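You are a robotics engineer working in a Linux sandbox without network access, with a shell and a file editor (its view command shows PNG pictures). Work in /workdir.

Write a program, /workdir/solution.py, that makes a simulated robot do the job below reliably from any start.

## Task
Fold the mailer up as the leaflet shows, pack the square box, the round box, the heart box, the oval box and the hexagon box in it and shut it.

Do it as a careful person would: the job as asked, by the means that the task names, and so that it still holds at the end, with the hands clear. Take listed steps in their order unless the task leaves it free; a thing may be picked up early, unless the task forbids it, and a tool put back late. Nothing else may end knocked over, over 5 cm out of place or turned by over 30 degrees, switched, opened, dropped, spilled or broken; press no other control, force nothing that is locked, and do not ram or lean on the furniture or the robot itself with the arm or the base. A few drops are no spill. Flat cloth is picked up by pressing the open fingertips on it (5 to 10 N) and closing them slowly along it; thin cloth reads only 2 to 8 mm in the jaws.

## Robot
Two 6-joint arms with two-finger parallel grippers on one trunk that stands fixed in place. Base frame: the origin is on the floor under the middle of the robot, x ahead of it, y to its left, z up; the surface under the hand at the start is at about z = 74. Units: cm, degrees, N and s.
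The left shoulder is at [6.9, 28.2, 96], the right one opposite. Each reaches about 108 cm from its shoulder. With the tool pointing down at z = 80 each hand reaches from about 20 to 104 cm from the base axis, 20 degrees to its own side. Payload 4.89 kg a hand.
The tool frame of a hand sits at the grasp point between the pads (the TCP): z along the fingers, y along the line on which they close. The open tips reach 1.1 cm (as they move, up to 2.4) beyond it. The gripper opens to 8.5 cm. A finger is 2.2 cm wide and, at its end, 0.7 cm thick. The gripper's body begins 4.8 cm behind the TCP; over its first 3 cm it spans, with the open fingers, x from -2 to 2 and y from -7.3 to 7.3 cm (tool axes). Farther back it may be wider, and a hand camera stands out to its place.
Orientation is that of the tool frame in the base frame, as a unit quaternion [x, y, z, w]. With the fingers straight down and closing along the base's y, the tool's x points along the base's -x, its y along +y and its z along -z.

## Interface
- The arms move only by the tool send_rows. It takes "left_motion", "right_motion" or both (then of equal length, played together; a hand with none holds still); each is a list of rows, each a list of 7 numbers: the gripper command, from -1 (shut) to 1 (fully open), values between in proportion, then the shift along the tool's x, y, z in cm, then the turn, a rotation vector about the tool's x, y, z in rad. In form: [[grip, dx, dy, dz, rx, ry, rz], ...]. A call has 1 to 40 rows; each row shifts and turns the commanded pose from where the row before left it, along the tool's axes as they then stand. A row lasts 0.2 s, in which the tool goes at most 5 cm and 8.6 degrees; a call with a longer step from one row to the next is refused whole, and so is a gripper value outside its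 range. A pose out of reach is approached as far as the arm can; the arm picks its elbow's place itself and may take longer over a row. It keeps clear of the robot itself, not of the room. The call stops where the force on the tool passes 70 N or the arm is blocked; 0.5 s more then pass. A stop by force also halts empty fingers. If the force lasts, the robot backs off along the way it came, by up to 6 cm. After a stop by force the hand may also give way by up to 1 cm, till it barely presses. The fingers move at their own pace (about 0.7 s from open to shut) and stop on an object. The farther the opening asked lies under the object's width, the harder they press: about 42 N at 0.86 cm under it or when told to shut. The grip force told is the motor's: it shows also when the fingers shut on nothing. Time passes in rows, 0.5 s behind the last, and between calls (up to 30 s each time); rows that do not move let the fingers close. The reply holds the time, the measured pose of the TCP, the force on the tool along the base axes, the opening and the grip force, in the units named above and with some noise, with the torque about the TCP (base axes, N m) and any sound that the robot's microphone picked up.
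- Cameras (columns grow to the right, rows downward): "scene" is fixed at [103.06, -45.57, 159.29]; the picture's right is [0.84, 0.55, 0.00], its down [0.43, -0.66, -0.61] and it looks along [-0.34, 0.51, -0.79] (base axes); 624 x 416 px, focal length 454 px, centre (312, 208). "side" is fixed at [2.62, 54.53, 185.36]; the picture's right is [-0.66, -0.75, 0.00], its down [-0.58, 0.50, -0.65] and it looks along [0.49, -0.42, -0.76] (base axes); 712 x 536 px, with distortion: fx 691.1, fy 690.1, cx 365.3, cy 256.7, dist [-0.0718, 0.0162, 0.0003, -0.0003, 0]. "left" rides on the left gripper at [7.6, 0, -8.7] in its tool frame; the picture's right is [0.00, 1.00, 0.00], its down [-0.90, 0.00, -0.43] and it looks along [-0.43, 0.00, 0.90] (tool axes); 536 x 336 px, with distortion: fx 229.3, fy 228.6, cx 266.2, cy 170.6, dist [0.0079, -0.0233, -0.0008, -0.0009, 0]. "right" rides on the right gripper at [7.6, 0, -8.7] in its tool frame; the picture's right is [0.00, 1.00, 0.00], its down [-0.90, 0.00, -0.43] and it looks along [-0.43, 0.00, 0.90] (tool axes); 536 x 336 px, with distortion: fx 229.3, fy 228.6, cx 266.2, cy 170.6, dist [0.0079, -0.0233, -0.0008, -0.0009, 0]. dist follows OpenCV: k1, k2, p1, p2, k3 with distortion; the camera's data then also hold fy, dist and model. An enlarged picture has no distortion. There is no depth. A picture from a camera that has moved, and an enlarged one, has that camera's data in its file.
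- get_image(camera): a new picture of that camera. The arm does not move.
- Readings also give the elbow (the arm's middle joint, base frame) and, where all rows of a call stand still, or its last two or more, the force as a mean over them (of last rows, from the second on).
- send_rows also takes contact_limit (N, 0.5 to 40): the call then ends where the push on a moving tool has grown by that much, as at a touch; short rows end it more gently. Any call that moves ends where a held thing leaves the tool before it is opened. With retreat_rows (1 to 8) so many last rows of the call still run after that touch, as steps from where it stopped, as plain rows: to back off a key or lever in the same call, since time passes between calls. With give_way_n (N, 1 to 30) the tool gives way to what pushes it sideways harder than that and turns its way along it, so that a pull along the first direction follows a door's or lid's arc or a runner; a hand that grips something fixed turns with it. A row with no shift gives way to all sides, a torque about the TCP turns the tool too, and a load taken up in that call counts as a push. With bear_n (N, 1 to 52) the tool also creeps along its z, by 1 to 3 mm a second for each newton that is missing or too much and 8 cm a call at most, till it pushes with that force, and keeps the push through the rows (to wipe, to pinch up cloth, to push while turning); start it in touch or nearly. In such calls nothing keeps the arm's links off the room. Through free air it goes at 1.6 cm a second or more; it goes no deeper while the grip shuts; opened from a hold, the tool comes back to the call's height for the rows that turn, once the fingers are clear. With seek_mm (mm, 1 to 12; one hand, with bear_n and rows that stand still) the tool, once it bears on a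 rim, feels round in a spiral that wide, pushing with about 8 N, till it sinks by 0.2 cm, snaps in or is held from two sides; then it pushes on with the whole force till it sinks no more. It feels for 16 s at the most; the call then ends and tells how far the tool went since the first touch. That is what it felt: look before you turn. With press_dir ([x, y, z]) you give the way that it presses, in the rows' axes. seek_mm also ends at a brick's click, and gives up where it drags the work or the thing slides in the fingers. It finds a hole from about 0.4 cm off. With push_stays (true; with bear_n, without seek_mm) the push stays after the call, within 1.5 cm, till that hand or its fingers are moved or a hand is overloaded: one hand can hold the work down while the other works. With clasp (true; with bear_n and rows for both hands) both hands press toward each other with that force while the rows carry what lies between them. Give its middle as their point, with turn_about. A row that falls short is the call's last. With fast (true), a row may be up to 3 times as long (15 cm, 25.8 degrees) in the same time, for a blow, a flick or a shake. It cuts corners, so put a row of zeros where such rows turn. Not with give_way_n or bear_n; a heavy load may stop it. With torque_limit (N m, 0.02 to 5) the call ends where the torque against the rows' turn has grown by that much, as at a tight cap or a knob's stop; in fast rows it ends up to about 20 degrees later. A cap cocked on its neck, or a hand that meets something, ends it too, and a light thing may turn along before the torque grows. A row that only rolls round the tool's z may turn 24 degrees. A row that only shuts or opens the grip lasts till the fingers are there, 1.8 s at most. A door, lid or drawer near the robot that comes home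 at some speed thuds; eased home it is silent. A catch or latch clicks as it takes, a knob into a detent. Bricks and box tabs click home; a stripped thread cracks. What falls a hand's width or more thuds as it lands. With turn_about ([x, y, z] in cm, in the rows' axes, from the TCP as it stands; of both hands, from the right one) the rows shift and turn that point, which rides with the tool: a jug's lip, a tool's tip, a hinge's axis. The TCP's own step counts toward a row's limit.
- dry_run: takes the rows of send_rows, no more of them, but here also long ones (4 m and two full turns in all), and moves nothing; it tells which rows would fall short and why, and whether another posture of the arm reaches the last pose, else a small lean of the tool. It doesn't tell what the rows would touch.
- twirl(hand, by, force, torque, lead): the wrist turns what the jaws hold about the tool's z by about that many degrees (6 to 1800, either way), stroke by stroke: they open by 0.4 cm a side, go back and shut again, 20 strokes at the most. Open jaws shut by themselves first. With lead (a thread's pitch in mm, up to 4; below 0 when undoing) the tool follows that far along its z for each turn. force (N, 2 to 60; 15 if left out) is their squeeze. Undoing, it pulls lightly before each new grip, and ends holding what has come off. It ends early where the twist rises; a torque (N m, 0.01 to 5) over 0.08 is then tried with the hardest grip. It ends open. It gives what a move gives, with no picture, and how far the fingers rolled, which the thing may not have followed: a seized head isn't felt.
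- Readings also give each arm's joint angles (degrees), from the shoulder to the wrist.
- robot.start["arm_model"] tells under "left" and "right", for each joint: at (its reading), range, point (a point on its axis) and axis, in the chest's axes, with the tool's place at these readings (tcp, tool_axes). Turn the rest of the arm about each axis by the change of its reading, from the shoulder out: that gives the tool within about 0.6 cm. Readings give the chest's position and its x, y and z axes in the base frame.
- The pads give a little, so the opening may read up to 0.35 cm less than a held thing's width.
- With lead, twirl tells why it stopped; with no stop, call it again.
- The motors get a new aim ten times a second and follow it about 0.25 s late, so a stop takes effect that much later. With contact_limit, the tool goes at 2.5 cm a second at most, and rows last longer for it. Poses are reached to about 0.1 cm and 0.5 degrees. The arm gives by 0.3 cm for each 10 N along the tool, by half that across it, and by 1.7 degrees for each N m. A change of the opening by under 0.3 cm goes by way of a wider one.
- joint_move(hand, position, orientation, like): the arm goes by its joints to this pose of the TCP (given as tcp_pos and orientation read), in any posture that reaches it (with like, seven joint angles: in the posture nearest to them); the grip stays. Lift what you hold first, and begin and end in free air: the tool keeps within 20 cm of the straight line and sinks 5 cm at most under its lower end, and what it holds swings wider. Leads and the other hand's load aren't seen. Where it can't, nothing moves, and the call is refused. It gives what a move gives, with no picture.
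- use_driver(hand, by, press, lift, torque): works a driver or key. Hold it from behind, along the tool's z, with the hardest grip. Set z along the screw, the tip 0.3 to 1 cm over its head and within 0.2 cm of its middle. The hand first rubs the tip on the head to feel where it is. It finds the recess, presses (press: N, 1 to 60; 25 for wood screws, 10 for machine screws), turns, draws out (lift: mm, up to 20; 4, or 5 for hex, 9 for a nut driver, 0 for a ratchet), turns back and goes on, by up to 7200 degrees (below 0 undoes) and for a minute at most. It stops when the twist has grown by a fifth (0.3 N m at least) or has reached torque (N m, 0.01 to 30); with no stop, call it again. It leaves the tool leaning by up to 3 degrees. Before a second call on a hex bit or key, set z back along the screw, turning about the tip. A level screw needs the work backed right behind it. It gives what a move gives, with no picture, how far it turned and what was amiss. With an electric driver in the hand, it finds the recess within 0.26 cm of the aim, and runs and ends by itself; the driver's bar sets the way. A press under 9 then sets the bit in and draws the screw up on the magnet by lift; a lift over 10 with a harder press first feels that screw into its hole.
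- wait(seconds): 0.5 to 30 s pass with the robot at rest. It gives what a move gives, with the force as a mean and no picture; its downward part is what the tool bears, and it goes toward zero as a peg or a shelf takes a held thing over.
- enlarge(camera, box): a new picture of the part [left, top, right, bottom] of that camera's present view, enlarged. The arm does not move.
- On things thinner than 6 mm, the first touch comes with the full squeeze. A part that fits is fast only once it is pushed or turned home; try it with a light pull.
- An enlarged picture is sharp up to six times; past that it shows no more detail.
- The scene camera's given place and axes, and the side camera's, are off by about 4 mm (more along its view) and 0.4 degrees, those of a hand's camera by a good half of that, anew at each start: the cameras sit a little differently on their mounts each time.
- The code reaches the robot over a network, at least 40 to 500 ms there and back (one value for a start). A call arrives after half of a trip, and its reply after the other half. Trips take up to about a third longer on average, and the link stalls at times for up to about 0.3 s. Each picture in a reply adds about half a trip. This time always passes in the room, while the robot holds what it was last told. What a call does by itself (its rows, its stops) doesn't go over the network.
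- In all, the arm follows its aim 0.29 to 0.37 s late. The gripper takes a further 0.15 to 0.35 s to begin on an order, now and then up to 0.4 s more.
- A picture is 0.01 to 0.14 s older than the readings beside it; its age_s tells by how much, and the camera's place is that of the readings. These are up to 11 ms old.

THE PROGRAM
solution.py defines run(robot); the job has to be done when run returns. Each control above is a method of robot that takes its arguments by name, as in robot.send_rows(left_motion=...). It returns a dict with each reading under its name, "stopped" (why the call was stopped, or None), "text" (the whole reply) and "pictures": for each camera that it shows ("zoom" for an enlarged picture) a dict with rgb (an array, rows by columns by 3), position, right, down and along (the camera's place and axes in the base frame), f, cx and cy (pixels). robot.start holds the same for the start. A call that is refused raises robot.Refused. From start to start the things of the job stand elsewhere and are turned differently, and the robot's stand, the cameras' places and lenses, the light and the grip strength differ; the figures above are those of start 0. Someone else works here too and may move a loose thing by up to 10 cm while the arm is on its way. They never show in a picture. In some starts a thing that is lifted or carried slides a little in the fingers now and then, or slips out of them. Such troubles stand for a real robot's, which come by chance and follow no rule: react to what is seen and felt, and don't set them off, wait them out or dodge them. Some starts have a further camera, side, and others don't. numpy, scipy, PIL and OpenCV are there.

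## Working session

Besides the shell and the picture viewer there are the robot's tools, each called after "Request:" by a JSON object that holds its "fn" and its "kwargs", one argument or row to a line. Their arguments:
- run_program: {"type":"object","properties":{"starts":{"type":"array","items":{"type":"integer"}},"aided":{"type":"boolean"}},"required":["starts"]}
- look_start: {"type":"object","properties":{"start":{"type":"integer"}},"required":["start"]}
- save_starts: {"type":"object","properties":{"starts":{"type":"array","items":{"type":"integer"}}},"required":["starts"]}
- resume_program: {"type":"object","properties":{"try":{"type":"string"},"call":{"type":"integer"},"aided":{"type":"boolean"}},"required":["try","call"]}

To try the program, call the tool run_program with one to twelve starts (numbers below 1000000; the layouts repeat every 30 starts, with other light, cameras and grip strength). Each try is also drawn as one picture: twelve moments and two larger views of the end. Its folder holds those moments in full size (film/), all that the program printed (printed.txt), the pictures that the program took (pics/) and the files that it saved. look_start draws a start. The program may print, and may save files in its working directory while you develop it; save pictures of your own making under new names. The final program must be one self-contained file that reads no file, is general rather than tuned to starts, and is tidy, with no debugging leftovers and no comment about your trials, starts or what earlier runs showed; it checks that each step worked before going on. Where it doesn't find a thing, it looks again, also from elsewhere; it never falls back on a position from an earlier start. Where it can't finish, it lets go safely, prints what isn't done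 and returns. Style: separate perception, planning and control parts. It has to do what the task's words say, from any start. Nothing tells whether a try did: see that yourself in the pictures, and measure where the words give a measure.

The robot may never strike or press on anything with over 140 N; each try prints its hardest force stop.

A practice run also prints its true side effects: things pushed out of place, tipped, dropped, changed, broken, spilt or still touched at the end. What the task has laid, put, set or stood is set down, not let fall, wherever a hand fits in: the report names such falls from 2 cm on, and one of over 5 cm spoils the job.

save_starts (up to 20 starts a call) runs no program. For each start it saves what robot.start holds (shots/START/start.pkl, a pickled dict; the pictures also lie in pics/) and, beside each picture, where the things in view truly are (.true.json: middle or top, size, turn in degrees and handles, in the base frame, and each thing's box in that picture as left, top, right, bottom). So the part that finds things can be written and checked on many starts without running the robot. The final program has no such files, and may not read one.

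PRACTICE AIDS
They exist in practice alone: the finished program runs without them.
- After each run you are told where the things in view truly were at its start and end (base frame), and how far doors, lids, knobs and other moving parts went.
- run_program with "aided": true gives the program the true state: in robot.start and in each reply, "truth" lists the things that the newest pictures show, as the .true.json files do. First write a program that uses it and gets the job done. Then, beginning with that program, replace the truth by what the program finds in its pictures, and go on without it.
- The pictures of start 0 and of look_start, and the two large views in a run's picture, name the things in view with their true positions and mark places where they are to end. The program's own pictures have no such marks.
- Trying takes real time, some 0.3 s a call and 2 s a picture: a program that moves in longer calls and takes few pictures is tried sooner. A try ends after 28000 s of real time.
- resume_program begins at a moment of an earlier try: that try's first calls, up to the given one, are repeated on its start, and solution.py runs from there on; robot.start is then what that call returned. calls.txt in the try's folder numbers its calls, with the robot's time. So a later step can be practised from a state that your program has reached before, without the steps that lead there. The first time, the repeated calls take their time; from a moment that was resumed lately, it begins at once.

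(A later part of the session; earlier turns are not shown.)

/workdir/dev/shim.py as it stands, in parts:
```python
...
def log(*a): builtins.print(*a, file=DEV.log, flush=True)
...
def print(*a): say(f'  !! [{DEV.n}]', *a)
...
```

```bash
cd /workdir && for s in 27 57; do echo == $s; sed -n '/==== 5/,/==== 6/p' runs/076_start$s/log.txt | grep " l[0-9]* p=" | cut -c1-260; done; echo; sed -n '/==== 3/,/==== 4/p' runs/076_start57/log.txt | grep -v BOX | cut -c1-135 | sed -n 18,125p
```

```text
== 27
[214] 592 l4 p=[ 0.27 24.55 20.98] e=[ 0.27  0.05 -0.41] F=[ 0.3  0.1 -0.3] o=8.5/0 a=[0.  0.  0.1] [-0.02, -0.03, 0.0] [11.5, 28.6, 0.0, 82.5, 111.2, 90.0, -78.9]
[221] 611 l25 p=[-8.31 18.91 10.52] e=[ 0.06 -0.03 -0.49] F=[-0.8  -0.01  0.2 ] o=2.45/0 a=[ 0.  -0.2 -0.1] [0.02, -0.02, 0.02] [1.8, 30.3, 0.0, 108.7, 133.3, 47.1, 86.8]
[222] 612 l1 p=[-8.37 17.53  7.16] e=[ 0.01 -0.02 -0.35] F=[0.29 0.5  0.2 ] o=2.45/0 a=[0.1 0.  0. ] [-0.01, 0.01, -0.01] [3.2, 34.6, 0.0, 108.8, 138.9, 47.0, 89.0]
[223] 615 l9 p=[-8.32 15.75  2.94] e=[ 0.06 -0.09 -0.47] F=[-0.2  0.2 -0.8] o=2.45/0 a=[0.1 0.1 0.2] [0.0, 0.04, 0.03] [5.0, 40.3, 0.0, 108.1, 145.7, 46.9, 91.5]
[224] 617 l1 p=[-8.33 15.74  2.98] e=[ 0.05 -0.1  -0.43] F=[-2.71  0.77 -0.2 ] o=0.37/29 a=[0.2 0.2 1.4] [0.02, 0.04, 0.71] [5.0, 40.2, 0.0, 108.7, 147.3, 46.9, 93.2]
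[225] 626 l40 p=[-8.32  6.33  9.77] e=[ 0.06  0.15 -0.07] F=[-5.69  8.24  8.9 ] o=0.38/29 a=[ 1.1 -0.8  1.2] [0.6, -0.52, 0.44] [32.5, 45.1, 0.0, 70.6, 102.0, 102.6, 125.5]
[226] 635 l36 p=[-8.33  6.23  9.77] e=[ 0.05  0.05 -0.07] F=[-3.76  5.96 10.2 ] o=0.38/28 a=[ 0.9 -1.   1.2] [0.5, -0.59, 0.44] [32.5, 45.0, 0.0, 70.7, 102.2, 102.5, 125.4]
[227] 637 l8 p=[-8.34  9.21  8.75] e=[ 0.04 -0.25 -0.16] F=[-2.7   0.37  2.8 ] o=0.38/28 a=[-0.3 -1.   1.1] [-0.05, -0.53, 0.45] [29.7, 42.0, 0.0, 78.0, 108.9, 100.5, 122.0]
[228] 639 l1 p=[-8.34  9.24  8.68] e=[ 0.04 -0.22 -0.23] F=[ 0.09  0.7  -0.2 ] o=2.47/0 a=[-0.3 -0.8  1.3] [0.01, 0.01, -0.02] [29.7, 42.0, 0.0, 78.0, 108.9, 100.4, 122.1]
[229] 641 l3 p=[-8.35  9.24  8.69] e=[ 0.03 -0.22 -0.22] F=[-0.3 -0.1  0.6] o=2.47/0 a=[-0.3 -0.8  1.3] [0.0, 0.0, 0.02] [29.7, 42.0, 0.0, 78.0, 108.9, 100.4, 122.1]
[231] 646 l5 p=[-13.97   9.66  22.37] e=[ 0.39  0.42 -0.32] F=[0.09 1.2  0.  ] o=2.47/0 a=[ 0.4  1.  -1.1] [-0.05, -0.03, 0.0] [31.8, 29.1, 0.0, 77.8, 94.5, 100.1, 123.1]
[232] 650 l14 p=[-13.39  18.05  28.29] e=[ 0.61  0.05 -0.1 ] F=[0.19 0.9  0.3 ] o=0.01/27 a=[ 0.2  1.1 -1. ] [-0.02, 0.01, 0.01] [20.2, 13.9, 0.0, 91.8, 104.4, 89.8, 18.5]
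[233] 655 l15 p=[ 0.43 20.85 20.93] e=[ 0.43 -0.15 -0.46] F=[ 0.11 -1.1   0.1 ] o=8.54/0 a=[ 0.1  0.9 -1.2] [0.01, 0.06, -0.03] [14.2, 31.0, 0.0, 78.5, 108.6, 89.9, -77.6]
== 57
[276] 645 l4 p=[ 0.09 24.51 21.1 ] e=[ 0.09  0.01 -0.29] F=[ 0.3 -0.1 -0.2] o=8.52/0 a=[ 0.  -0.2 -0.2] [-0.04, 0.03, -0.01] [11.2, 28.2, 0.0, 83.0, 111.3, 90.0, -78.5]
[285] 664 l25 p=[-8.25 19.05 10.58] e=[ 0.13  0.1  -0.43] F=[-0.4 -0.4 -0.5] o=2.46/0 a=[ 0.2 -0.  -0.1] [-0.02, -0.01, -0.04] [1.8, 30.3, 0.0, 108.8, 134.2, 47.2, 88.2]
[286] 665 l1 p=[-8.05 17.78  7.15] e=[ 0.33  0.23 -0.36] F=[ 0.39 -1.    0.8 ] o=2.46/0 a=[ 0.2 -0.  -0.1] [-0.01, 0.03, -0.04] [3.1, 34.9, 0.0, 108.5, 139.5, 47.1, 89.9]
[287] 668 l9 p=[-8.31 15.91  3.13] e=[ 0.07  0.06 -0.28] F=[-1.11 -0.89 -0.1 ] o=2.46/0 a=[ 0.2 -0.  -0.1] [0.01, -0.01, 0.01] [5.0, 40.1, 0.0, 108.2, 146.3, 47.0, 92.5]
[288] 669 l1 p=[-8.31 15.96  3.08] e=[ 0.07  0.11 -0.33] F=[-2.78  2.62  0.2 ] o=0.37/33 a=[0.2 0.3 1.1] [0.03, 0.05, 0.7] [4.9, 40.2, 0.0, 108.7, 147.8, 47.0, 94.2]
[289] 678 l40 p=[-8.38  6.44  9.78] e=[-0.    0.26 -0.06] F=[-5.95  6.94  3.6 ] o=0.38/33 a=[ 1.  -1.3  1. ] [0.62, -0.6, 0.52] [32.4, 45.3, 0.0, 70.3, 102.0, 102.6, 126.2]
[290] 686 l36 p=[-8.35  6.41  9.78] e=[ 0.03  0.23 -0.06] F=[-5.16  6.43  3.8 ] o=0.38/33 a=[ 0.9 -1.3  0.9] [0.48, -0.66, 0.51] [32.4, 45.2, 0.0, 70.4, 102.2, 102.5, 126.2]
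[291] 688 l8 p=[-8.3   9.39  8.85] e=[ 0.08 -0.07 -0.06] F=[-2.19  0.91  5.1 ] o=0.36/33 a=[-0.2 -1.3  0.8] [-0.03, -0.66, 0.51] [29.6, 42.2, 0.0, 77.6, 108.8, 100.6, 122.7]
[292] 691 l1 p=[-8.32  9.4   8.86] e=[ 0.06 -0.06 -0.05] F=[-0.1  0.  -0.1] o=2.49/0 a=[-0.1 -2.3  1.7] [0.01, -0.01, 0.04] [29.7, 41.9, 0.0, 78.2, 109.8, 101.0, 123.7]
[293] 692 l3 p=[-8.32  9.4   8.87] e=[ 0.06 -0.06 -0.04] F=[-0.3  0.7  0. ] o=2.49/0 a=[-0.1 -2.3  1.7] [0.01, 0.02, 0.02] [29.7, 41.9, 0.0, 78.2, 109.8, 101.0, 123.7]
[295] 696 l5 p=[-13.53   9.75  23.14] e=[0.79 0.35 0.27] F=[-1.29  1.31 -0.8 ] o=2.49/0 a=[-0.2  2.2 -1.5] [-0.04, -0.02, 0.02] [31.4, 29.4, 0.0, 76.1, 93.4, 99.8, 123.6]
[296] 701 l14 p=[-12.82  18.2   28.42] e=[1.18 0.2  0.03] F=[ 0.3 -0.2  0. ] o=0.04/30 a=[ 0.1  2.4 -1.3] [0.04, -0.02, 0.01] [19.8, 15.1, 0.0, 89.7, 102.5, 89.3, 18.9]
[297] 704 l15 p=[ 0.85 20.76 20.86] e=[ 0.85 -0.24 -0.53] F=[-0.8   0.01  0.8 ] o=8.54/0 a=[ 0.2  2.8 -1.5] [-0.01, 0.03, 0.04] [14.0, 32.5, 0.0, 75.9, 105.7, 89.5, -77.2]

[119] 287 r2 p=[ -0.14 -17.77   2.42] e=[-0.14 -0.2  -0.13] F=[-2.6 -0.1  5.9] o=0.04/30 a=[-0.1  0.1 -0.1] [-0.02, 0.09, -0.05] [1.5, 
[120] 292 r22 p=[ -0.11 -14.64   4.06] e=[-0.11 -0.35 -0.54] F=[ 0.8 -6.1 -3.1] o=0.04/28 a=[-0.5  0.1 -0.3] [-0.12, 0.01, 0.0] [-4.1, 
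[121] 294 r9 p=[ -0.21 -17.94  11.  ] e=[-0.21 -0.26 -0.39] F=[-0.9 -0.   0.3] o=0.04/30 a=[-0.  -0.2 -0.3] [-0.01, -0.04, -0.03] [2.1,
[122] 297 l8 p=[0.04 3.65 8.51] e=[ 0.04  0.14 -0.12] F=[-0.6  0.5  0.4] o=0.0/27 a=[-0.3 -0.1  0.2] [0.0, -0.03, 0.03] [19.5, 44.7, 0.
[123] 299 l10 p=[0.04 3.71 3.76] e=[ 0.04  0.2  -0.17] F=[ 0.  -0.7  0.9] o=0.0/27 a=[-0.2 -0.2  0.2] [0.0, -0.01, -0.02] [19.5, 48.7, 
[124] 301 l5 p=[0.09 3.69 2.89] e=[0.09 0.18 0.56] F=[-3.9  0.8 13.6] o=0.0/28 a=[-0.1 -0.2  0.1] [0.03, 0.13, -0.01] [19.5, 49.6, 0.0,
[125] 302 l3 p=[0.09 3.7  2.88] e=[0.16 0.18 1.05] F=[-5.  -1.2 21.5] o=0.0/28 a=[-0.3 -0.3  0.1] [-0.02, 0.12, 0.0] [19.4, 49.7, 0.0, 
[126] 304 l3 p=[0.09 3.69 2.87] e=[0.26 0.19 1.29] F=[-5.2  3.5 27.8] o=0.0/28 a=[-0.1 -0.4  0.1] [0.06, 0.13, 0.0] [19.5, 49.7, 0.0, 8
[127] 305 l3 p=[0.07 3.7  2.87] e=[0.35 0.13 1.36] F=[-1.   0.6 27.6] o=0.0/28 a=[-0.4 -0.7  0. ] [-0.06, 0.04, -0.01] [19.5, 49.6, 0.0
[128] 308 r15 p=[-12.23  -1.89   4.71] e=[-0.13 -0.35 -0.53] F=[ 0.2  1.5 -0.5] o=0.04/31 a=[-0.2 -0.2 -0. ] [-0.01, -0.02, -0.03] [7.0
[129] 311 r8 p=[-10.32  -1.76   4.84] e=[-0.22 -0.22 -0.4 ] F=[-1.8 -1.3  0.1] o=0.04/28 a=[-0.3  0.  -0.1] [-0.05, 0.06, 0.02] [6.9, 3
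[130] 312 r1 p=[-12.2   -1.77   4.89] e=[-0.1  -0.23 -0.35] F=[-0.4 -0.4  0.4] o=0.04/31 a=[-0.2 -0.3 -0.2] [0.03, 0.03, -0.01] [7.1, 3
[131] 315 r12 p=[11.91 -1.77  4.81] e=[-0.19 -0.22 -0.43] F=[ 0.1 -0.2  0.2] o=0.04/31 a=[-0.2 -0.2 -0. ] [0.02, -0.05, -0.01] [4.9, 52
[132] 317 r8 p=[10.19 -1.78  4.87] e=[ 0.09 -0.23 -0.37] F=[10.2   0.41  0.2 ] o=0.04/28 a=[-0.2 -0.7 -0.4] [-0.04, -0.22, -0.12] [5.0,
[133] 318 r1 p=[11.92 -1.72  4.84] e=[-0.18 -0.17 -0.4 ] F=[ 0.1 -0.1  0.2] o=0.04/31 a=[-0.2 -0.1 -0.1] [-0.01, -0.03, 0.02] [4.9, 52.
[134] 322 r16 p=[ -0.3  -18.02   2.91] e=[-0.3  -0.32 -0.48] F=[-0.4 -0.6  0.7] o=0.04/30 a=[-0.2  0.   0.2] [-0.02, 0.02, 0.01] [2.1, 
[135] 325 r11 p=[ -0.11 -15.08   5.26] e=[-0.11 -0.27 -0.4 ] F=[ 0.1 -1.2 -2.5] o=0.04/28 a=[-0.2  0.1  0.1] [-0.04, -0.01, -0.01] [-4.
[136] 328 r13 p=[-0.2  -9.52  8.42] e=[-0.2  -0.24 -0.28] F=[ 1.3 -2.6  1.7] o=0.04/28 a=[-0.1 -0.1  0.1] [0.04, -0.04, -0.01] [0.5, 34
[137] 333 r24 p=[-0.07 -6.03  7.62] e=[-0.07 -0.12  0.1 ] F=[-1.4 -0.5  9.8] o=0.04/28 a=[ 0.2 -0.1  0.2] [0.06, 0.06, -0.01] [7.6, 36.
[138] 336 r12 p=[ -0.21 -18.5   12.03] e=[-0.21 -0.34 -0.4 ] F=[ 0.3  0.  -0.9] o=0.04/31 a=[-0.  -0.1 -0.1] [0.03, 0.0, 0.0] [-7.9, 29
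[139] 340 r14 p=[ -5.6  -16.67  11.52] e=[-0.1  -0.23 -0.32] F=[-0.4 -0.   0.7] o=3.39/0 a=[ 0.  -0.   0.1] [0.0, 0.0, 0.01] [-13.7, 27
[140] 341 r2 p=[ -5.6  -14.64   6.73] e=[-0.1  -0.2  -0.31] F=[ 0.4 -0.2  0.1] o=3.39/0 a=[ 0.  -0.   0.1] [-0.02, -0.01, -0.02] [-11.7
[141] 349 r37 p=[-5.6  -5.82  4.92] e=[-0.1  -0.17  0.31] F=[-0.6  3.4 13.4] o=3.8/9 a=[ 0.2 -0.2 -0.2] [0.02, 0.03, -0.08] [13.7, 35.0
[142] 350 r1 p=[-5.59 -5.86  4.84] e=[-0.09  0.14  0.23] F=[ 0.99 10.9  12.6 ] o=3.68/8 a=[ 0.6 -0.3 -0.2] [0.16, 0.05, -0.03] [13.5, 3
[143] 351 r1 p=[-5.6  -5.92  4.87] e=[-0.1   0.08  0.26] F=[-0.5 -2.1  4.1] o=3.43/23 a=[ 0.8 -0.2 -0.2] [0.13, 0.15, -0.02] [13.4, 34.
[144] 353 l1 p=[0.13 3.66 2.86] e=[0.41 0.09 1.35] F=[ 1.5  6.1 27.4] o=0.0/28 a=[ 0.1 -0.7  0.1] [0.15, -0.03, -0.01] [19.6, 49.7, 0.0
[144] 353 r1 p=[-5.55 -6.04  4.88] e=[-0.05 -0.04  0.27] F=[-3.7 -2.2  8.2] o=3.0/11 a=[-0.2 -0.1 -0.2] [-0.01, 0.03, -0.06] [13.6, 35.
[145] 354 r7 p=[-5.86 -6.02  3.84] e=[0.26 0.08 0.34] F=[ 0.7 -0.5  2.2] o=4.04/13 a=[-0.1  3.4  0.1] [-0.07, -0.06, -0.09] [14.9, 34.6
[146] 356 l6 p=[0.11 3.57 2.86] e=[ 0.39 -0.    1.35] F=[ 2.   0.4 30.1] o=0.0/28 a=[-0.4 -0.9  0.1] [-0.02, -0.02, 0.0] [19.6, 49.7, 0
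[146] 356 r6 p=[-6.02 -6.04  3.81] e=[0.1  0.06 0.31] F=[5.3 2.  1.5] o=3.66/36 a=[-0.3  0.1  0.2] [-0.07, 0.12, 0.2] [15.2, 34.6, 0.0,
[147] 357 r1 p=[-6.03 -6.1   3.73] e=[0.1  0.45 0.29] F=[ 5.19 11.3   1.5 ] o=3.6/35 a=[ 0.1 -0.1 -0.1] [0.04, 0.05, 0.0] [15.1, 34.6, 
[148] 358 r1 p=[-6.06 -6.17  3.63] e=[0.07 0.38 0.19] F=[ 4.49 11.8  -0.4 ] o=3.6/33 a=[ 0.1 -0.1 -0.1] [-0.04, -0.02, 0.0] [15.0, 34.7
[149] 360 l0 p=[-0.04  3.33  2.85] e=[ 0.24 -0.24  1.34] F=[-1.4 -5.8 29.9] o=0.0/28 a=[-0.7 -0.7  0.1] [-0.13, 0.02, 0.05] [19.7, 49.7
[149] 360 r7 p=[-6.07 -6.41  3.57] e=[0.06 0.47 0.03] F=[ 4.29 14.8  -0.2 ] o=3.53/31 a=[ 0.2 -0.1  0.3] [0.0, 0.1, 0.1] [14.7, 34.6, 0
[150] 362 r7 p=[-6.12 -6.49  3.64] e=[ 0.01  0.39 -0.3 ] F=[ 6.39 10.3  -4.1 ] o=3.47/30 a=[ 0.3 -0.1  0.1] [0.11, -0.01, 0.07] [14.6, 
[151] 364 r7 p=[-6.12 -6.48  3.88] e=[ 0.01  0.4  -0.46] F=[ 5.89 12.   -4.9 ] o=3.47/30 a=[ 0.3 -0.1  0.1] [0.18, -0.23, 0.08] [14.6, 
  !! [151] fold the front wall over: the front wall is not rolled over
[152] 367 r1 p=[-6.15 -6.5   3.65] e=[-0.02  0.38 -0.69] F=[-0.5 -2.  -1.1] o=4.99/1 a=[0.3 0.1 0.1] [0.03, 0.04, -0.07] [14.6, 34.5, 0
[153] 369 r8 p=[-6.17 -6.89 12.93] e=[-0.04 -0.01 -0.07] F=[-1.2 -0.4 -0.2] o=4.99/0 a=[-0.4  0.1  0.1] [0.0, -0.02, 0.01] [14.5, 24.1,
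[154] 372 l10 p=[-0.17  3.52 12.99] e=[ 0.11 -0.05 -0.01] F=[-0.5 -0.3  0.1] o=0.0/27 a=[ 0.1 -0.1  0.1] [-0.02, 0.04, 0.0] [19.7, 41.2
[155] 376 l15 p=[-2.92 21.01 21.27] e=[ 0.08  0.01 -0.12] F=[ 0.2 -0.8  0.4] o=8.51/0 a=[0.1 0.1 0. ] [-0.01, -0.02, 0.02] [14.5, 26.4,
[155] 376 r15 p=[-2.94 -5.07 21.56] e=[ 0.06 -0.07  0.17] F=[ 0.1 -0.1  0.3] o=8.49/0 a=[ 0.4  0.1 -0.1] [0.04, -0.03, 0.04] [13.7, 25.
   FIT [156, 157] q=0.96 [68.39 -8.88 -0.02] d=[-0.32 -0.49  0.01] {} | fw=51 iw=75 l=0 lf=0 lfe=86 llw=0 ls=88 rfe=84 wt=20 dM=[0.01 0
   FIT [156, 157] q=0.98 [68.38 -8.65 -0.01] d=[-0.01  0.23  0.01] {'front wall': 47} | fw=51 iw=75 l=0 lf=0 lfe=86 llw=0 ls=88 rfe=84 
[158] 380 r4 p=[ -2.99 -12.08  21.39] e=[ 0.01 -0.08  0.  ] F=[-0.3  0.3 -0.7] o=8.49/0 a=[ 0.4  0.1 -0.2] [0.03, -0.03, 0.0] [7.3, 21.
[159] 382 l8 p=[0.04 3.37 8.53] e=[ 0.04 -0.14 -0.1 ] F=[-0.8 -0.7 -1. ] o=0.0/30 a=[ 0.2 -0.1 -0.2] [0.01, -0.01, 0.0] [20.1, 44.8, 0.
[160] 385 l10 p=[-0.11  3.48  3.75] e=[-0.11 -0.03 -0.18] F=[ 0.2 -0.3 -0.6] o=0.0/30 a=[ 0.2 -0.1 -0.2] [0.0, 0.0, -0.02] [20.1, 48.7,
[161] 387 l5 p=[-0.07  3.48  2.88] e=[-0.07 -0.03  0.55] F=[-3.  -0.9 12.8] o=0.0/28 a=[-0.4  0.  -0.2] [-0.05, 0.09, -0.05] [19.8, 49.
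[162] 388 l3 p=[-0.07  3.47  2.86] e=[-0.01 -0.02  1.05] F=[-5.2  3.  23.3] o=0.0/28 a=[-0.4  0.  -0.2] [0.04, 0.12, 0.0] [19.9, 49.6, 
[163] 389 l3 p=[-0.07  3.48  2.85] e=[ 0.09 -0.07  1.24] F=[-5.4  1.2 26.6] o=0.0/27 a=[-0.5 -0.1 -0.2] [0.06, 0.15, 0.0] [19.8, 49.6, 
[164] 391 l3 p=[-0.08  3.49  2.85] e=[ 0.19 -0.09  1.35] F=[-1.7  0.2 29. ] o=0.0/28 a=[-0.8 -0.3 -0.3] [-0.04, 0.06, 0.01] [19.8, 49.6
   FIT [165] q=0.99 [68.35 -8.48 -0.03] d=[-0.03  0.18 -0.02] {} | bw=0 fw=51 iw=75 lbe=79 lfe=86 ls=88 rbe=78 rfe=84 rs=87 dM=[ 0.15 -
[166] 395 r15 p=[-12.23  -1.64   5.39] e=[-0.13 -0.09  0.15] F=[ 0.1  0.8 -0.1] o=0.0/30 a=[ 0.4 -0.1  0.1] [0.02, 0.0, 0.01] [7.0, 30.
[167] 397 r8 p=[-10.17  -1.5    5.4 ] e=[-0.07  0.05  0.16] F=[-1.7  0.3 -0.5] o=0.0/31 a=[ 0.3 -0.1  0.1] [0.02, 0.02, 0.0] [6.9, 31.8
[168] 398 r1 p=[-12.25  -1.62   5.39] e=[-0.15 -0.07  0.15] F=[-0.4 -0.1  0. ] o=0.0/31 a=[ 0.3 -0.1  0.1] [0.03, -0.01, -0.02] [7.0, 3
[169] 401 r12 p=[12.19 -1.44  5.5 ] e=[0.09 0.11 0.26] F=[ 0.1 -0.6  0.6] o=0.0/31 a=[ 0.4 -0.1  0.3] [-0.01, -0.02, -0.03] [4.9, 52.4,
[170] 404 r8 p=[10.35 -1.52  5.45] e=[0.25 0.03 0.21] F=[6.9 1.3 0.4] o=0.0/29 a=[ 0.4 -0.6 -0. ] [0.02, -0.16, -0.08] [5.0, 50.2, 0.0,
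[171] 404 r1 p=[12.   -1.56  5.49] e=[-0.1  -0.01  0.25] F=[0.4 0.5 0.1] o=0.0/31 a=[ 0.3 -0.1  0.3] [-0.02, 0.02, -0.04] [4.8, 52.2, 0
[172] 407 r9 p=[ -5.52 -16.48  12.03] e=[-0.02 -0.04  0.19] F=[ 1.1  0.5 -0.2] o=3.41/0 a=[ 0.2 -0.2 -0.1] [-0.05, 0.0, 0.01] [-13.8, 2
[173] 408 r2 p=[ -5.42 -14.48   7.19] e=[ 0.08 -0.04  0.15] F=[-0.4  0.2  0.9] o=3.41/0 a=[ 0.2 -0.1  0.1] [-0.02, 0.01, 0.01] [-11.7, 
[174] 416 r37 p=[-5.49 -6.03  6.4 ] e=[ 0.01 -0.38  1.79] F=[-10.69 -15.11  38.3 ] o=3.82/14 a=[-0.3 -0.5  0. ] [-0.46, 0.22, -0.02] [1
[175] 417 r1 p=[-5.49 -6.11  6.37] e=[ 0.01 -0.11  1.76] F=[-6.49 -9.8  36.8 ] o=3.82/13 a=[ 0.2 -0.5  0.1] [-0.17, 0.22, -0.06] [13.4,
[176] 418 r1 p=[-5.45 -6.03  6.41] e=[ 0.05 -0.03  1.8 ] F=[-8.5 -6.2 37.6] o=2.71/12 a=[ 0.8 -0.2  0.1] [0.09, 0.24, 0.07] [13.2, 33.3
[177] 421 r7 p=[-6.13 -6.18  3.81] e=[-0.01 -0.08  0.31] F=[-1.2 -0.7  1.5] o=2.57/2 a=[ 0.1 -0.1 -0.1] [0.0, 0.01, -0.02] [15.1, 34.1,
[178] 422 l6 p=[0.02 3.43 2.84] e=[0.26 0.02 1.34] F=[ 0.9  3.  27.6] o=0.0/28 a=[-0.2 -0.6 -0.2] [0.06, -0.01, -0.03] [19.8, 49.5, 0.0
[178] 422 r6 p=[-6.06 -6.16  3.59] e=[ 0.06 -0.06  0.09] F=[ 2.2 -2.   0. ] o=3.91/37 a=[ 0.1 -0.1  0. ] [-0.02, -0.12, -0.02] [15.1, 3
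[179] 424 r1 p=[-6.04 -6.23  3.56] e=[0.09 0.32 0.12] F=[2.7 7.7 0.2] o=3.91/37 a=[-0.  -0.1  0.3] [0.08, -0.31, -0.08] [15.0, 34.4, 0.
[180] 424 r1 p=[-6.04 -6.26  3.55] e=[0.09 0.29 0.11] F=[3.3 8.8 0.1] o=3.91/36 a=[-0.1 -0.2  0.2] [0.05, -0.17, 0.01] [15.0, 34.4, 0.0
[181] 426 r7 p=[-6.06 -6.47  3.58] e=[0.07 0.41 0.04] F=[ 5.19 11.6   0.  ] o=3.91/37 a=[ 0.1 -0.1  0.5] [0.09, 0.21, 0.16] [14.7, 34.3
[182] 428 l0 p=[-0.08  3.14  2.84] e=[ 0.16 -0.27  1.34] F=[-3.2 -4.6 28.3] o=0.0/27 a=[-0.6 -0.2 -0.4] [-0.12, 0.11, -0.01] [20.0, 49.
[182] 428 r7 p=[-6.12 -6.56  3.6 ] e=[ 0.01  0.32 -0.34] F=[ 5.7  8.9 -7.5] o=3.91/37 a=[ 0.2 -0.1  0.4] [0.22, -0.09, 0.05] [14.6, 34.
[183] 431 r7 p=[-6.1  -6.53  3.95] e=[ 0.03  0.35 -0.39] F=[ 4.29  9.5  -9.2 ] o=3.91/38 a=[ 0.2 -0.1  0.4] [0.23, 0.09, 0.09] [14.6, 3
  !! [183] fold the front wall over: the front wall is not rolled over
[184] 433 r1 p=[-6.2  -6.53  3.61] e=[-0.07  0.35 -0.73] F=[ 0.  -1.6 -0.2] o=5.47/0 a=[ 0.7 -0.1  0.3] [0.01, 0.0, -0.08] [14.5, 34.1,
[185] 435 r8 p=[-6.13 -6.87 12.96] e=[-0.    0.01 -0.04] F=[-0.8  0.3  0.8] o=5.47/0 a=[-0.  -0.1  0.3] [0.02, 0.02, 0.01] [14.4, 23.7,
[186] 438 l10 p=[-0.3   3.13 12.95] e=[-0.06 -0.28 -0.05] F=[-0.7  0.5 -0.1] o=0.0/30 a=[ 0.2  0.3 -0.1] [-0.02, 0.02, 0.01] [20.2, 41.
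[187] 443 l15 p=[-6.04 21.15 21.43] e=[-0.04  0.15  0.04] F=[-0.2  0.5  0.1] o=8.47/0 a=[-0.2  0.   0. ] [0.01, -0.03, -0.02] [15.2, 22
[187] 443 r15 p=[-6.03 -5.   21.43] e=[-0.03  0.    0.04] F=[ 0.1  0.2 -0.1] o=8.51/0 a=[-0.  -0.2 -0.5] [0.04, -0.01, -0.02] [14.6, 21
   FIT [188, 189] q=0.97 [68.23 -8.79  0.11] d=[-0.12 -0.31  0.14] {} | fw=52 iw=75 l=0 lbe=79 lf=0 lfe=86 llw=0 ls=88 wt=17 dM=[ 0.07 
   FIT [188, 189] q=0.99 [68.19 -8.67  0.01] d=[-0.04  0.11 -0.1 ] {'front wall': 48} | fw=52 iw=75 l=0 lbe=79 lf=0 lfe=86 llw=0 ls=88 
[190] 447 r4 p=[ -6.05 -11.81  21.6 ] e=[-0.05  0.19  0.21] F=[0.3 0.2 0.2] o=8.51/0 a=[ 0.1 -0.1 -0.7] [-0.02, -0.01, -0.02] [8.1, 17.
[191] 450 l8 p=[0.11 3.7  8.58] e=[ 0.11  0.19 -0.05] F=[-0.4  0.4  0.7] o=0.0/28 a=[0.2 0.2 0. ] [0.01, -0.02, 0.05] [19.8, 44.5, 0.0,
[192] 452 l10 p=[0.07 3.68 3.85] e=[ 0.07  0.17 -0.08] F=[-0.3  0.5 -1. ] o=0.0/28 a=[0.  0.2 0.2] [0.02, 0.02, -0.03] [19.9, 48.5, 0.0
[193] 454 l5 p=[0.09 3.67 2.88] e=[0.09 0.16 0.55] F=[-1.2 -0.5 11.3] o=0.0/28 a=[-0.3 -0.1  0.2] [-0.03, 0.05, 0.0] [19.8, 49.4, 0.0, 
[194] 455 l3 p=[0.09 3.67 2.86] e=[0.11 0.17 1.1 ] F=[-4.4  3.9 21.5] o=0.0/27 a=[-0.2 -0.2  0.2] [0.06, 0.08, 0.0] [19.8, 49.4, 0.0, 8
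[195] 456 l3 p=[0.09 3.68 2.85] e=[0.2  0.1  1.34] F=[-5.1  1.5 27. ] o=0.0/28 a=[-0.4 -0.2  0.1] [0.04, 0.14, 0.02] [19.8, 49.4, 0.0, 
[196] 458 l3 p=[0.08 3.68 2.85] e=[0.29 0.07 1.43] F=[-0.2 -0.4 28.4] o=0.0/28 a=[-0.7 -0.6  0.2] [-0.02, -0.03, -0.04] [19.8, 49.4, 0.
   FIT [197] q=0.99 [68.31 -8.43  0.37] d=[0.12 0.25 0.36] {} | bw=0 fw=52 iw=75 lbe=79 lfe=86 ls=88 rbe=78 rfe=85 rs=87 dM=[-0.01 -0.3
[198] 462 r15 p=[-12.14  -1.56   5.26] e=[-0.04 -0.02  0.02] F=[-0.3 -0.1 -0.2] o=0.0/31 a=[-0.2 -0.  -0.3] [0.01, -0.01, 0.05] [7.2, 3
[199] 465 r8 p=[-10.29  -1.56   5.29] e=[-0.19 -0.02  0.05] F=[-3.5   0.22  1.3 ] o=0.0/27 a=[-0.2  0.2 -0.2] [0.02, 0.06, 0.06] [7.0, 
[200] 466 r1 p=[-12.18  -1.57   5.35] e=[-0.08 -0.03  0.11] F=[-0.2 -0.2  0.2] o=0.0/30 a=[-0.2 -0.1 -0.3] [0.03, -0.01, 0.01] [7.3, 30
[201] 469 r12 p=[12.17 -1.79  5.38] e=[ 0.07 -0.24  0.14] F=[-0.1 -0.4  0.2] o=0.0/30 a=[-0.2 -0.  -0.3] [-0.03, -0.02, -0.01] [4.9, 52
[202] 471 r8 p=[10.22 -1.7   5.31] e=[ 0.12 -0.15  0.07] F=[ 6.89 -1.04 -1.1 ] o=0.0/28 a=[-0.3 -0.4 -0.3] [-0.02, -0.14, -0.07] [5.1, 
[203] 472 r1 p=[12.01 -1.69  5.46] e=[-0.09 -0.14  0.22] F=[ 0.4 -0.1 -0.2] o=0.0/30 a=[-0.2 -0.1 -0.1] [-0.01, 0.02, 0.0] [5.0, 52.1, 
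[204] 475 r9 p=[ -5.3  -16.45  11.84] e=[ 0.2  -0.01  0.  ] F=[ 1.4  -0.31  0.1 ] o=3.43/0 a=[-0.2  0.1 -0.2] [-0.02, -0.02, 0.04] [-13
[205] 476 r2 p=[ -5.52 -14.38   7.16] e=[-0.02  0.06  0.12] F=[-0.1 -0.2 -0.7] o=3.43/0 a=[-0.2  0.2 -0.2] [-0.02, 0.02, 0.0] [-11.5, 3
[206] 484 r37 p=[-5.56 -5.83  4.89] e=[-0.06 -0.18  0.28] F=[-0.03 -4.6   3.3 ] o=3.49/2 a=[-0.3 -0.  -0.4] [-0.12, 0.01, 0.0] [13.9, 3
[207] 485 r1 p=[-5.59 -6.04  4.83] e=[-0.09 -0.04  0.22] F=[ 0.8  -0.01  2.4 ] o=3.39/1 a=[-0.   0.  -0.4] [0.01, -0.02, 0.04] [13.6, 3
[208] 486 r1 p=[-5.56 -6.29  4.86] e=[-0.06 -0.29  0.25] F=[-1.83 -4.99  3.5 ] o=2.56/5 a=[-0.2 -0.  -0.5] [-0.15, 0.0, 0.0] [13.5, 34.
[209] 487 r7 p=[-5.77 -6.28  4.4 ] e=[ 0.35 -0.18  0.9 ] F=[-0.9   0.61 -0.1 ] o=2.86/1 a=[-0.4  9.8 -0.2] [0.07, -0.05, -0.03] [14.0, 
[210] 490 l6 p=[0.05 3.46 2.84] e=[0.36 0.09 1.42] F=[-0.17  5.3  30.2 ] o=0.0/28 a=[ 0.  -0.5  0.2] [0.14, -0.02, 0.01] [19.9, 49.4, 0
[210] 490 r6 p=[-6.06 -6.11  3.48] e=[ 0.06 -0.01 -0.02] F=[0.42 2.6  0.3 ] o=3.1/21 a=[-0.5  0.1  0.1] [-0.15, 0.02, 0.05] [15.2, 34.6
[211] 491 r1 p=[-6.03 -6.35  3.38] e=[ 0.1   0.2  -0.06] F=[ 2.95  8.08 -0.7 ] o=2.99/18 a=[-0.3  0.1  0.3] [-0.13, 0.08, 0.07] [14.9, 
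[212] 492 r1 p=[-6.15 -6.99  3.3 ] e=[-0.03 -0.44 -0.14] F=[ -3.09 -13.18   0.4 ] o=1.28/31 a=[-0.6 -0.1 -0.6] [-0.29, -0.12, -0.2] [14
[213] 494 r7 p=[-6.16 -7.16  3.3 ] e=[-0.03 -0.29 -0.24] F=[-3.64 -6.58  0.5 ] o=0.92/26 a=[-0.6 -0.1 -0.2] [-0.21, -0.02, -0.09] [14.3
[214] 497 l10 p=[ 6.12 -5.94  8.09] e=[ 0.12 -0.06 -0.16] F=[-0.1  0.5  0.1] o=0.0/28 a=[-0.1  0.   0.3] [-0.03, 0.01, -0.01] [25.8, 58
[214] 497 r0 p=[-6.01 -6.92  3.62] e=[ 0.11 -0.05  0.08] F=[ 0.2 -0.2 -1. ] o=0.92/26 a=[-0.  -0.1 -0. ] [-0.04, 0.02, -0.01] [14.3, 34
[215] 499 l6 p=[ 6.11 -5.89  6.98] e=[ 0.11 -0.01  0.48] F=[-1.8   0.11 10.1 ] o=0.0/28 a=[-0.4  0.   0.3] [-0.06, 0.04, 0.0] [25.7, 59
```

```bash
cd /workdir && grep -c "not rolled" runs/0[5-7]*/printed.txt | grep -v ":0"; ls -d runs/0[5-7]* | wc -l; for s in 27 28; do echo == $s;  sed -n '/==== 3/,/==== 4/p' runs/076_start$s/log.txt | grep -v BOX | cut -c1-112 | grep " r[0-9]* p=" | sed -n '/ r37 /,$p' | head -12; done; python3 - <<'E'
import re,glob,numpy as np
for f in sorted(glob.glob('/workdir/runs/076*/log.txt')):
    out=[]
    for l in open(f):
        m=re.match(r'\[(\d+)\] \d+ (\w)(\d+) p=\[(.*?)\] e=\[(.*?)\] F=\[(.*?)\] o=\S+ a=\[(.*?)\] \[(.*?)\]',l)
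        if m:
            F,a=(np.array(m[i].split(),float) for i in (6,7)); M=np.array(m[8].split(','),float)
            if np.linalg.norm(F)<3 and np.linalg.norm(M)<.15: out.append((round(float(np.linalg.norm(a)),1),int(m[1]),m[2]+m[3]))
    print(f[-22:],len(out),np.percentile([o[0] for o in out],[50,90]),sorted(out)[::-1][:22])
E
```

```text
runs/050_start3/printed.txt:1
runs/076_start57/printed.txt:2
121
== 27
[143] 409 r37 p=[-5.44 -5.93  4.55] e=[ 0.06 -0.28 -0.06] F=[-1.11  1.09  3.5 ] o=3.41/0 a=[ 0.2 -0.2  0.2] [0.1
[144] 410 r1 p=[-5.48 -6.16  4.46] e=[ 0.02 -0.16 -0.15] F=[0.26 3.9  1.7 ] o=3.49/2 a=[ 0.5 -0.2  0.2] [0.13, -
[145] 411 r1 p=[-5.51 -6.19  4.44] e=[-0.01 -0.19 -0.17] F=[-2.44  4.38  1.7 ] o=2.57/2 a=[ 0.1 -0.   0.2] [0.19
[146] 414 r7 p=[-6.1  -6.28  3.38] e=[ 0.02 -0.18 -0.12] F=[-0.53  3.    4.1 ] o=2.51/2 a=[0.5 0.1 0. ] [0.11, 0
[147] 415 r1 p=[-6.1  -6.42  3.35] e=[ 0.03  0.13 -0.09] F=[ 2.29 12.52  4.  ] o=2.67/7 a=[ 1.  -0.1  0.1] [0.34
[148] 417 r1 p=[-6.1  -6.92  3.53] e=[ 0.02 -0.37  0.09] F=[ 0.21 -1.2  10.2 ] o=0.95/33 a=[ 0.  -0.2  0.2] [-0.
[149] 419 r7 p=[-6.1  -6.92  3.53] e=[ 0.02 -0.04 -0.01] F=[1.86 4.82 5.3 ] o=0.96/33 a=[ 0.  -0.4  0.3] [0.0, -
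[154] 432 r11 p=[-6.05 -7.06  3.36] e=[ 0.07 -0.18 -0.18] F=[-1.18 -1.91 -0.7 ] o=0.97/8 a=[ 0.3 -0.4 -0.3] [0.0
[157] 439 r11 p=[-6.09 -7.1   3.39] e=[ 0.03 -0.22 -0.15] F=[ 0.62 -1.79 -0.4 ] o=1.1/0 a=[ 0.2 -0.3 -0.3] [0.03
[159] 444 r1 p=[-6.   -7.11  3.4 ] e=[ 0.12 -0.24 -0.14] F=[-0.4 -0.5 -0.1] o=5.0/0 a=[ 0.2 -0.2 -0.3] [0.02, 0.
[160] 446 r3 p=[-6.24 -7.15 12.26] e=[-0.12 -0.27 -0.28] F=[-1.1   0.49  0.3 ] o=5.0/0 a=[0.  0.1 0.3] [-0.02, 0
[161] 450 r15 p=[-0.09 -5.23 21.2 ] e=[-0.09 -0.23 -0.19] F=[-1.1  -0.01 -1.8 ] o=8.5/0 a=[ 0.   0.2 -0.1] [0.01
== 28
[140] 398 r37 p=[-5.52 -5.7   4.84] e=[-0.02 -0.05  0.23] F=[-0.09  3.3   9.9 ] o=3.83/6 a=[-0.  -0.3  0. ] [0.0
[141] 399 r1 p=[-5.44 -5.76  4.93] e=[0.06 0.24 0.32] F=[-1.97 -0.51  5.1 ] o=3.73/3 a=[ 0.4 -0.5  0.1] [0.0, 0.
[142] 401 r1 p=[-5.45 -5.84  4.84] e=[0.05 0.16 0.23] F=[0.83 4.75 8.4 ] o=3.69/4 a=[ 0.2 -0.2  0.1] [0.13, 0.02
[143] 402 r1 p=[-5.44 -5.96  4.85] e=[0.06 0.04 0.24] F=[-0.07  1.2   9.3 ] o=3.14/10 a=[-0.  -0.3 -0.1] [0.16, 
[144] 405 r7 p=[-6.14 -6.04  3.53] e=[-0.02  0.06  0.03] F=[-0.48  1.48  3.  ] o=2.44/1 a=[-0.   0.1 -0.2] [0.08
[145] 407 r6 p=[-6.18 -6.09  3.47] e=[-0.06  0.01 -0.03] F=[-0.47  4.78 -0.2 ] o=2.64/3 a=[-0.   0.1  0.1] [0.06
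[146] 409 r1 p=[-6.19 -6.38  3.36] e=[-0.06  0.17 -0.08] F=[0.15 0.81 2.3 ] o=2.53/1 a=[ 0.2 -0.1  0. ] [0.07, -
[147] 410 r1 p=[-6.18 -6.43  3.27] e=[-0.05  0.12 -0.17] F=[-0.44  4.28 -1.3 ] o=2.61/2 a=[0.3 0.  0.1] [0.06, -
[148] 411 r1 p=[-6.14 -6.76  3.32] e=[-0.01 -0.21 -0.12] F=[-1.56 -6.   -0.2 ] o=1.13/24 a=[-0.7  0.2 -0.1] [-0.
[149] 414 r7 p=[-6.15 -6.85  3.3 ] e=[-0.03  0.02 -0.24] F=[-2.89 -0.26 -3.1 ] o=0.91/25 a=[-0.5  0.3  0.2] [-0.
[155] 428 r11 p=[-6.01 -6.9   3.28] e=[ 0.12 -0.03 -0.26] F=[ 1.64 -0.61  0.  ] o=0.95/6 a=[-0.2 -0.1 -0. ] [0.0
[158] 435 r11 p=[-6.07 -6.88  3.39] e=[ 0.06 -0.   -0.15] F=[-0.17 -0.51  0.7 ] o=1.17/0 a=[-0.2  0.1 -0.2] [-0.
ns/076_start27/log.txt 142 [0.2  1.32] [(1.6, 264, 'l12'), (1.6, 257, 'l0'), (1.6, 229, 'l3'), (1.6, 228, 'l1'), (1.5, 269, 'l15'), (1.5, 265, 'l11'), (1.5, 258, 'l3'), (1.5, 249, 'l4'), (1.5, 248, 'l37'), (1.5, 247, 'l6'), (1.5, 246, 'l8'), (1.5, 233, 'l15'), (1.5, 232, 'l14'), (1.5, 231, 'l5'), (1.4, 266, 'l9'), (0.6, 154, 'r11'), (0.5, 157, 'r11'), (0.5, 35, 'r4'), (0.4, 269, 'r15'), (0.4, 237, 'r2'), (0.4, 230, 'r10'), (0.4, 159, 'r1')]
ns/076_start28/log.txt 155 [0.2  0.36] [(0.5, 278, 'r15'), (0.5, 275, 'r9'), (0.5, 212, 'l15'), (0.5, 84, 'l10'), (0.4, 266, 'r8'), (0.4, 253, 'r3'), (0.4, 252, 'r2'), (0.4, 241, 'l14'), (0.4, 137, 'r12'), (0.4, 134, 'r11'), (0.4, 120, 'r9'), (0.4, 66, 'r15'), (0.4, 45, 'r5'), (0.4, 44, 'r8'), (0.4, 43, 'r14'), (0.4, 13, 'r15'), (0.3, 278, 'l15'), (0.3, 261, 'r4'), (0.3, 260, 'r2'), (0.3, 251, 'r2'), (0.3, 246, 'r2'), (0.3, 245, 'r6')]
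ns/076_start57/log.txt 180 [0.3 0.7] [(9.8, 209, 'r7'), (3.4, 145, 'r7'), (3.2, 297, 'l15'), (3.1, 330, 'l9'), (3.1, 328, 'l12'), (3.0, 333, 'l15'), (3.0, 329, 'l11'), (3.0, 312, 'l37'), (2.9, 320, 'l3'), (2.9, 293, 'l3'), (2.9, 292, 'l1'), (2.8, 322, 'l3'), (2.8, 311, 'l6'), (2.8, 310, 'l8'), (2.7, 296, 'l14'), (2.7, 295, 'l5'), (0.8, 184, 'r1'), (0.7, 218, 'r11'), (0.7, 190, 'r4'), (0.5, 306, 'r2'), (0.5, 221, 'r11'), (0.5, 187, 'r15')]
```

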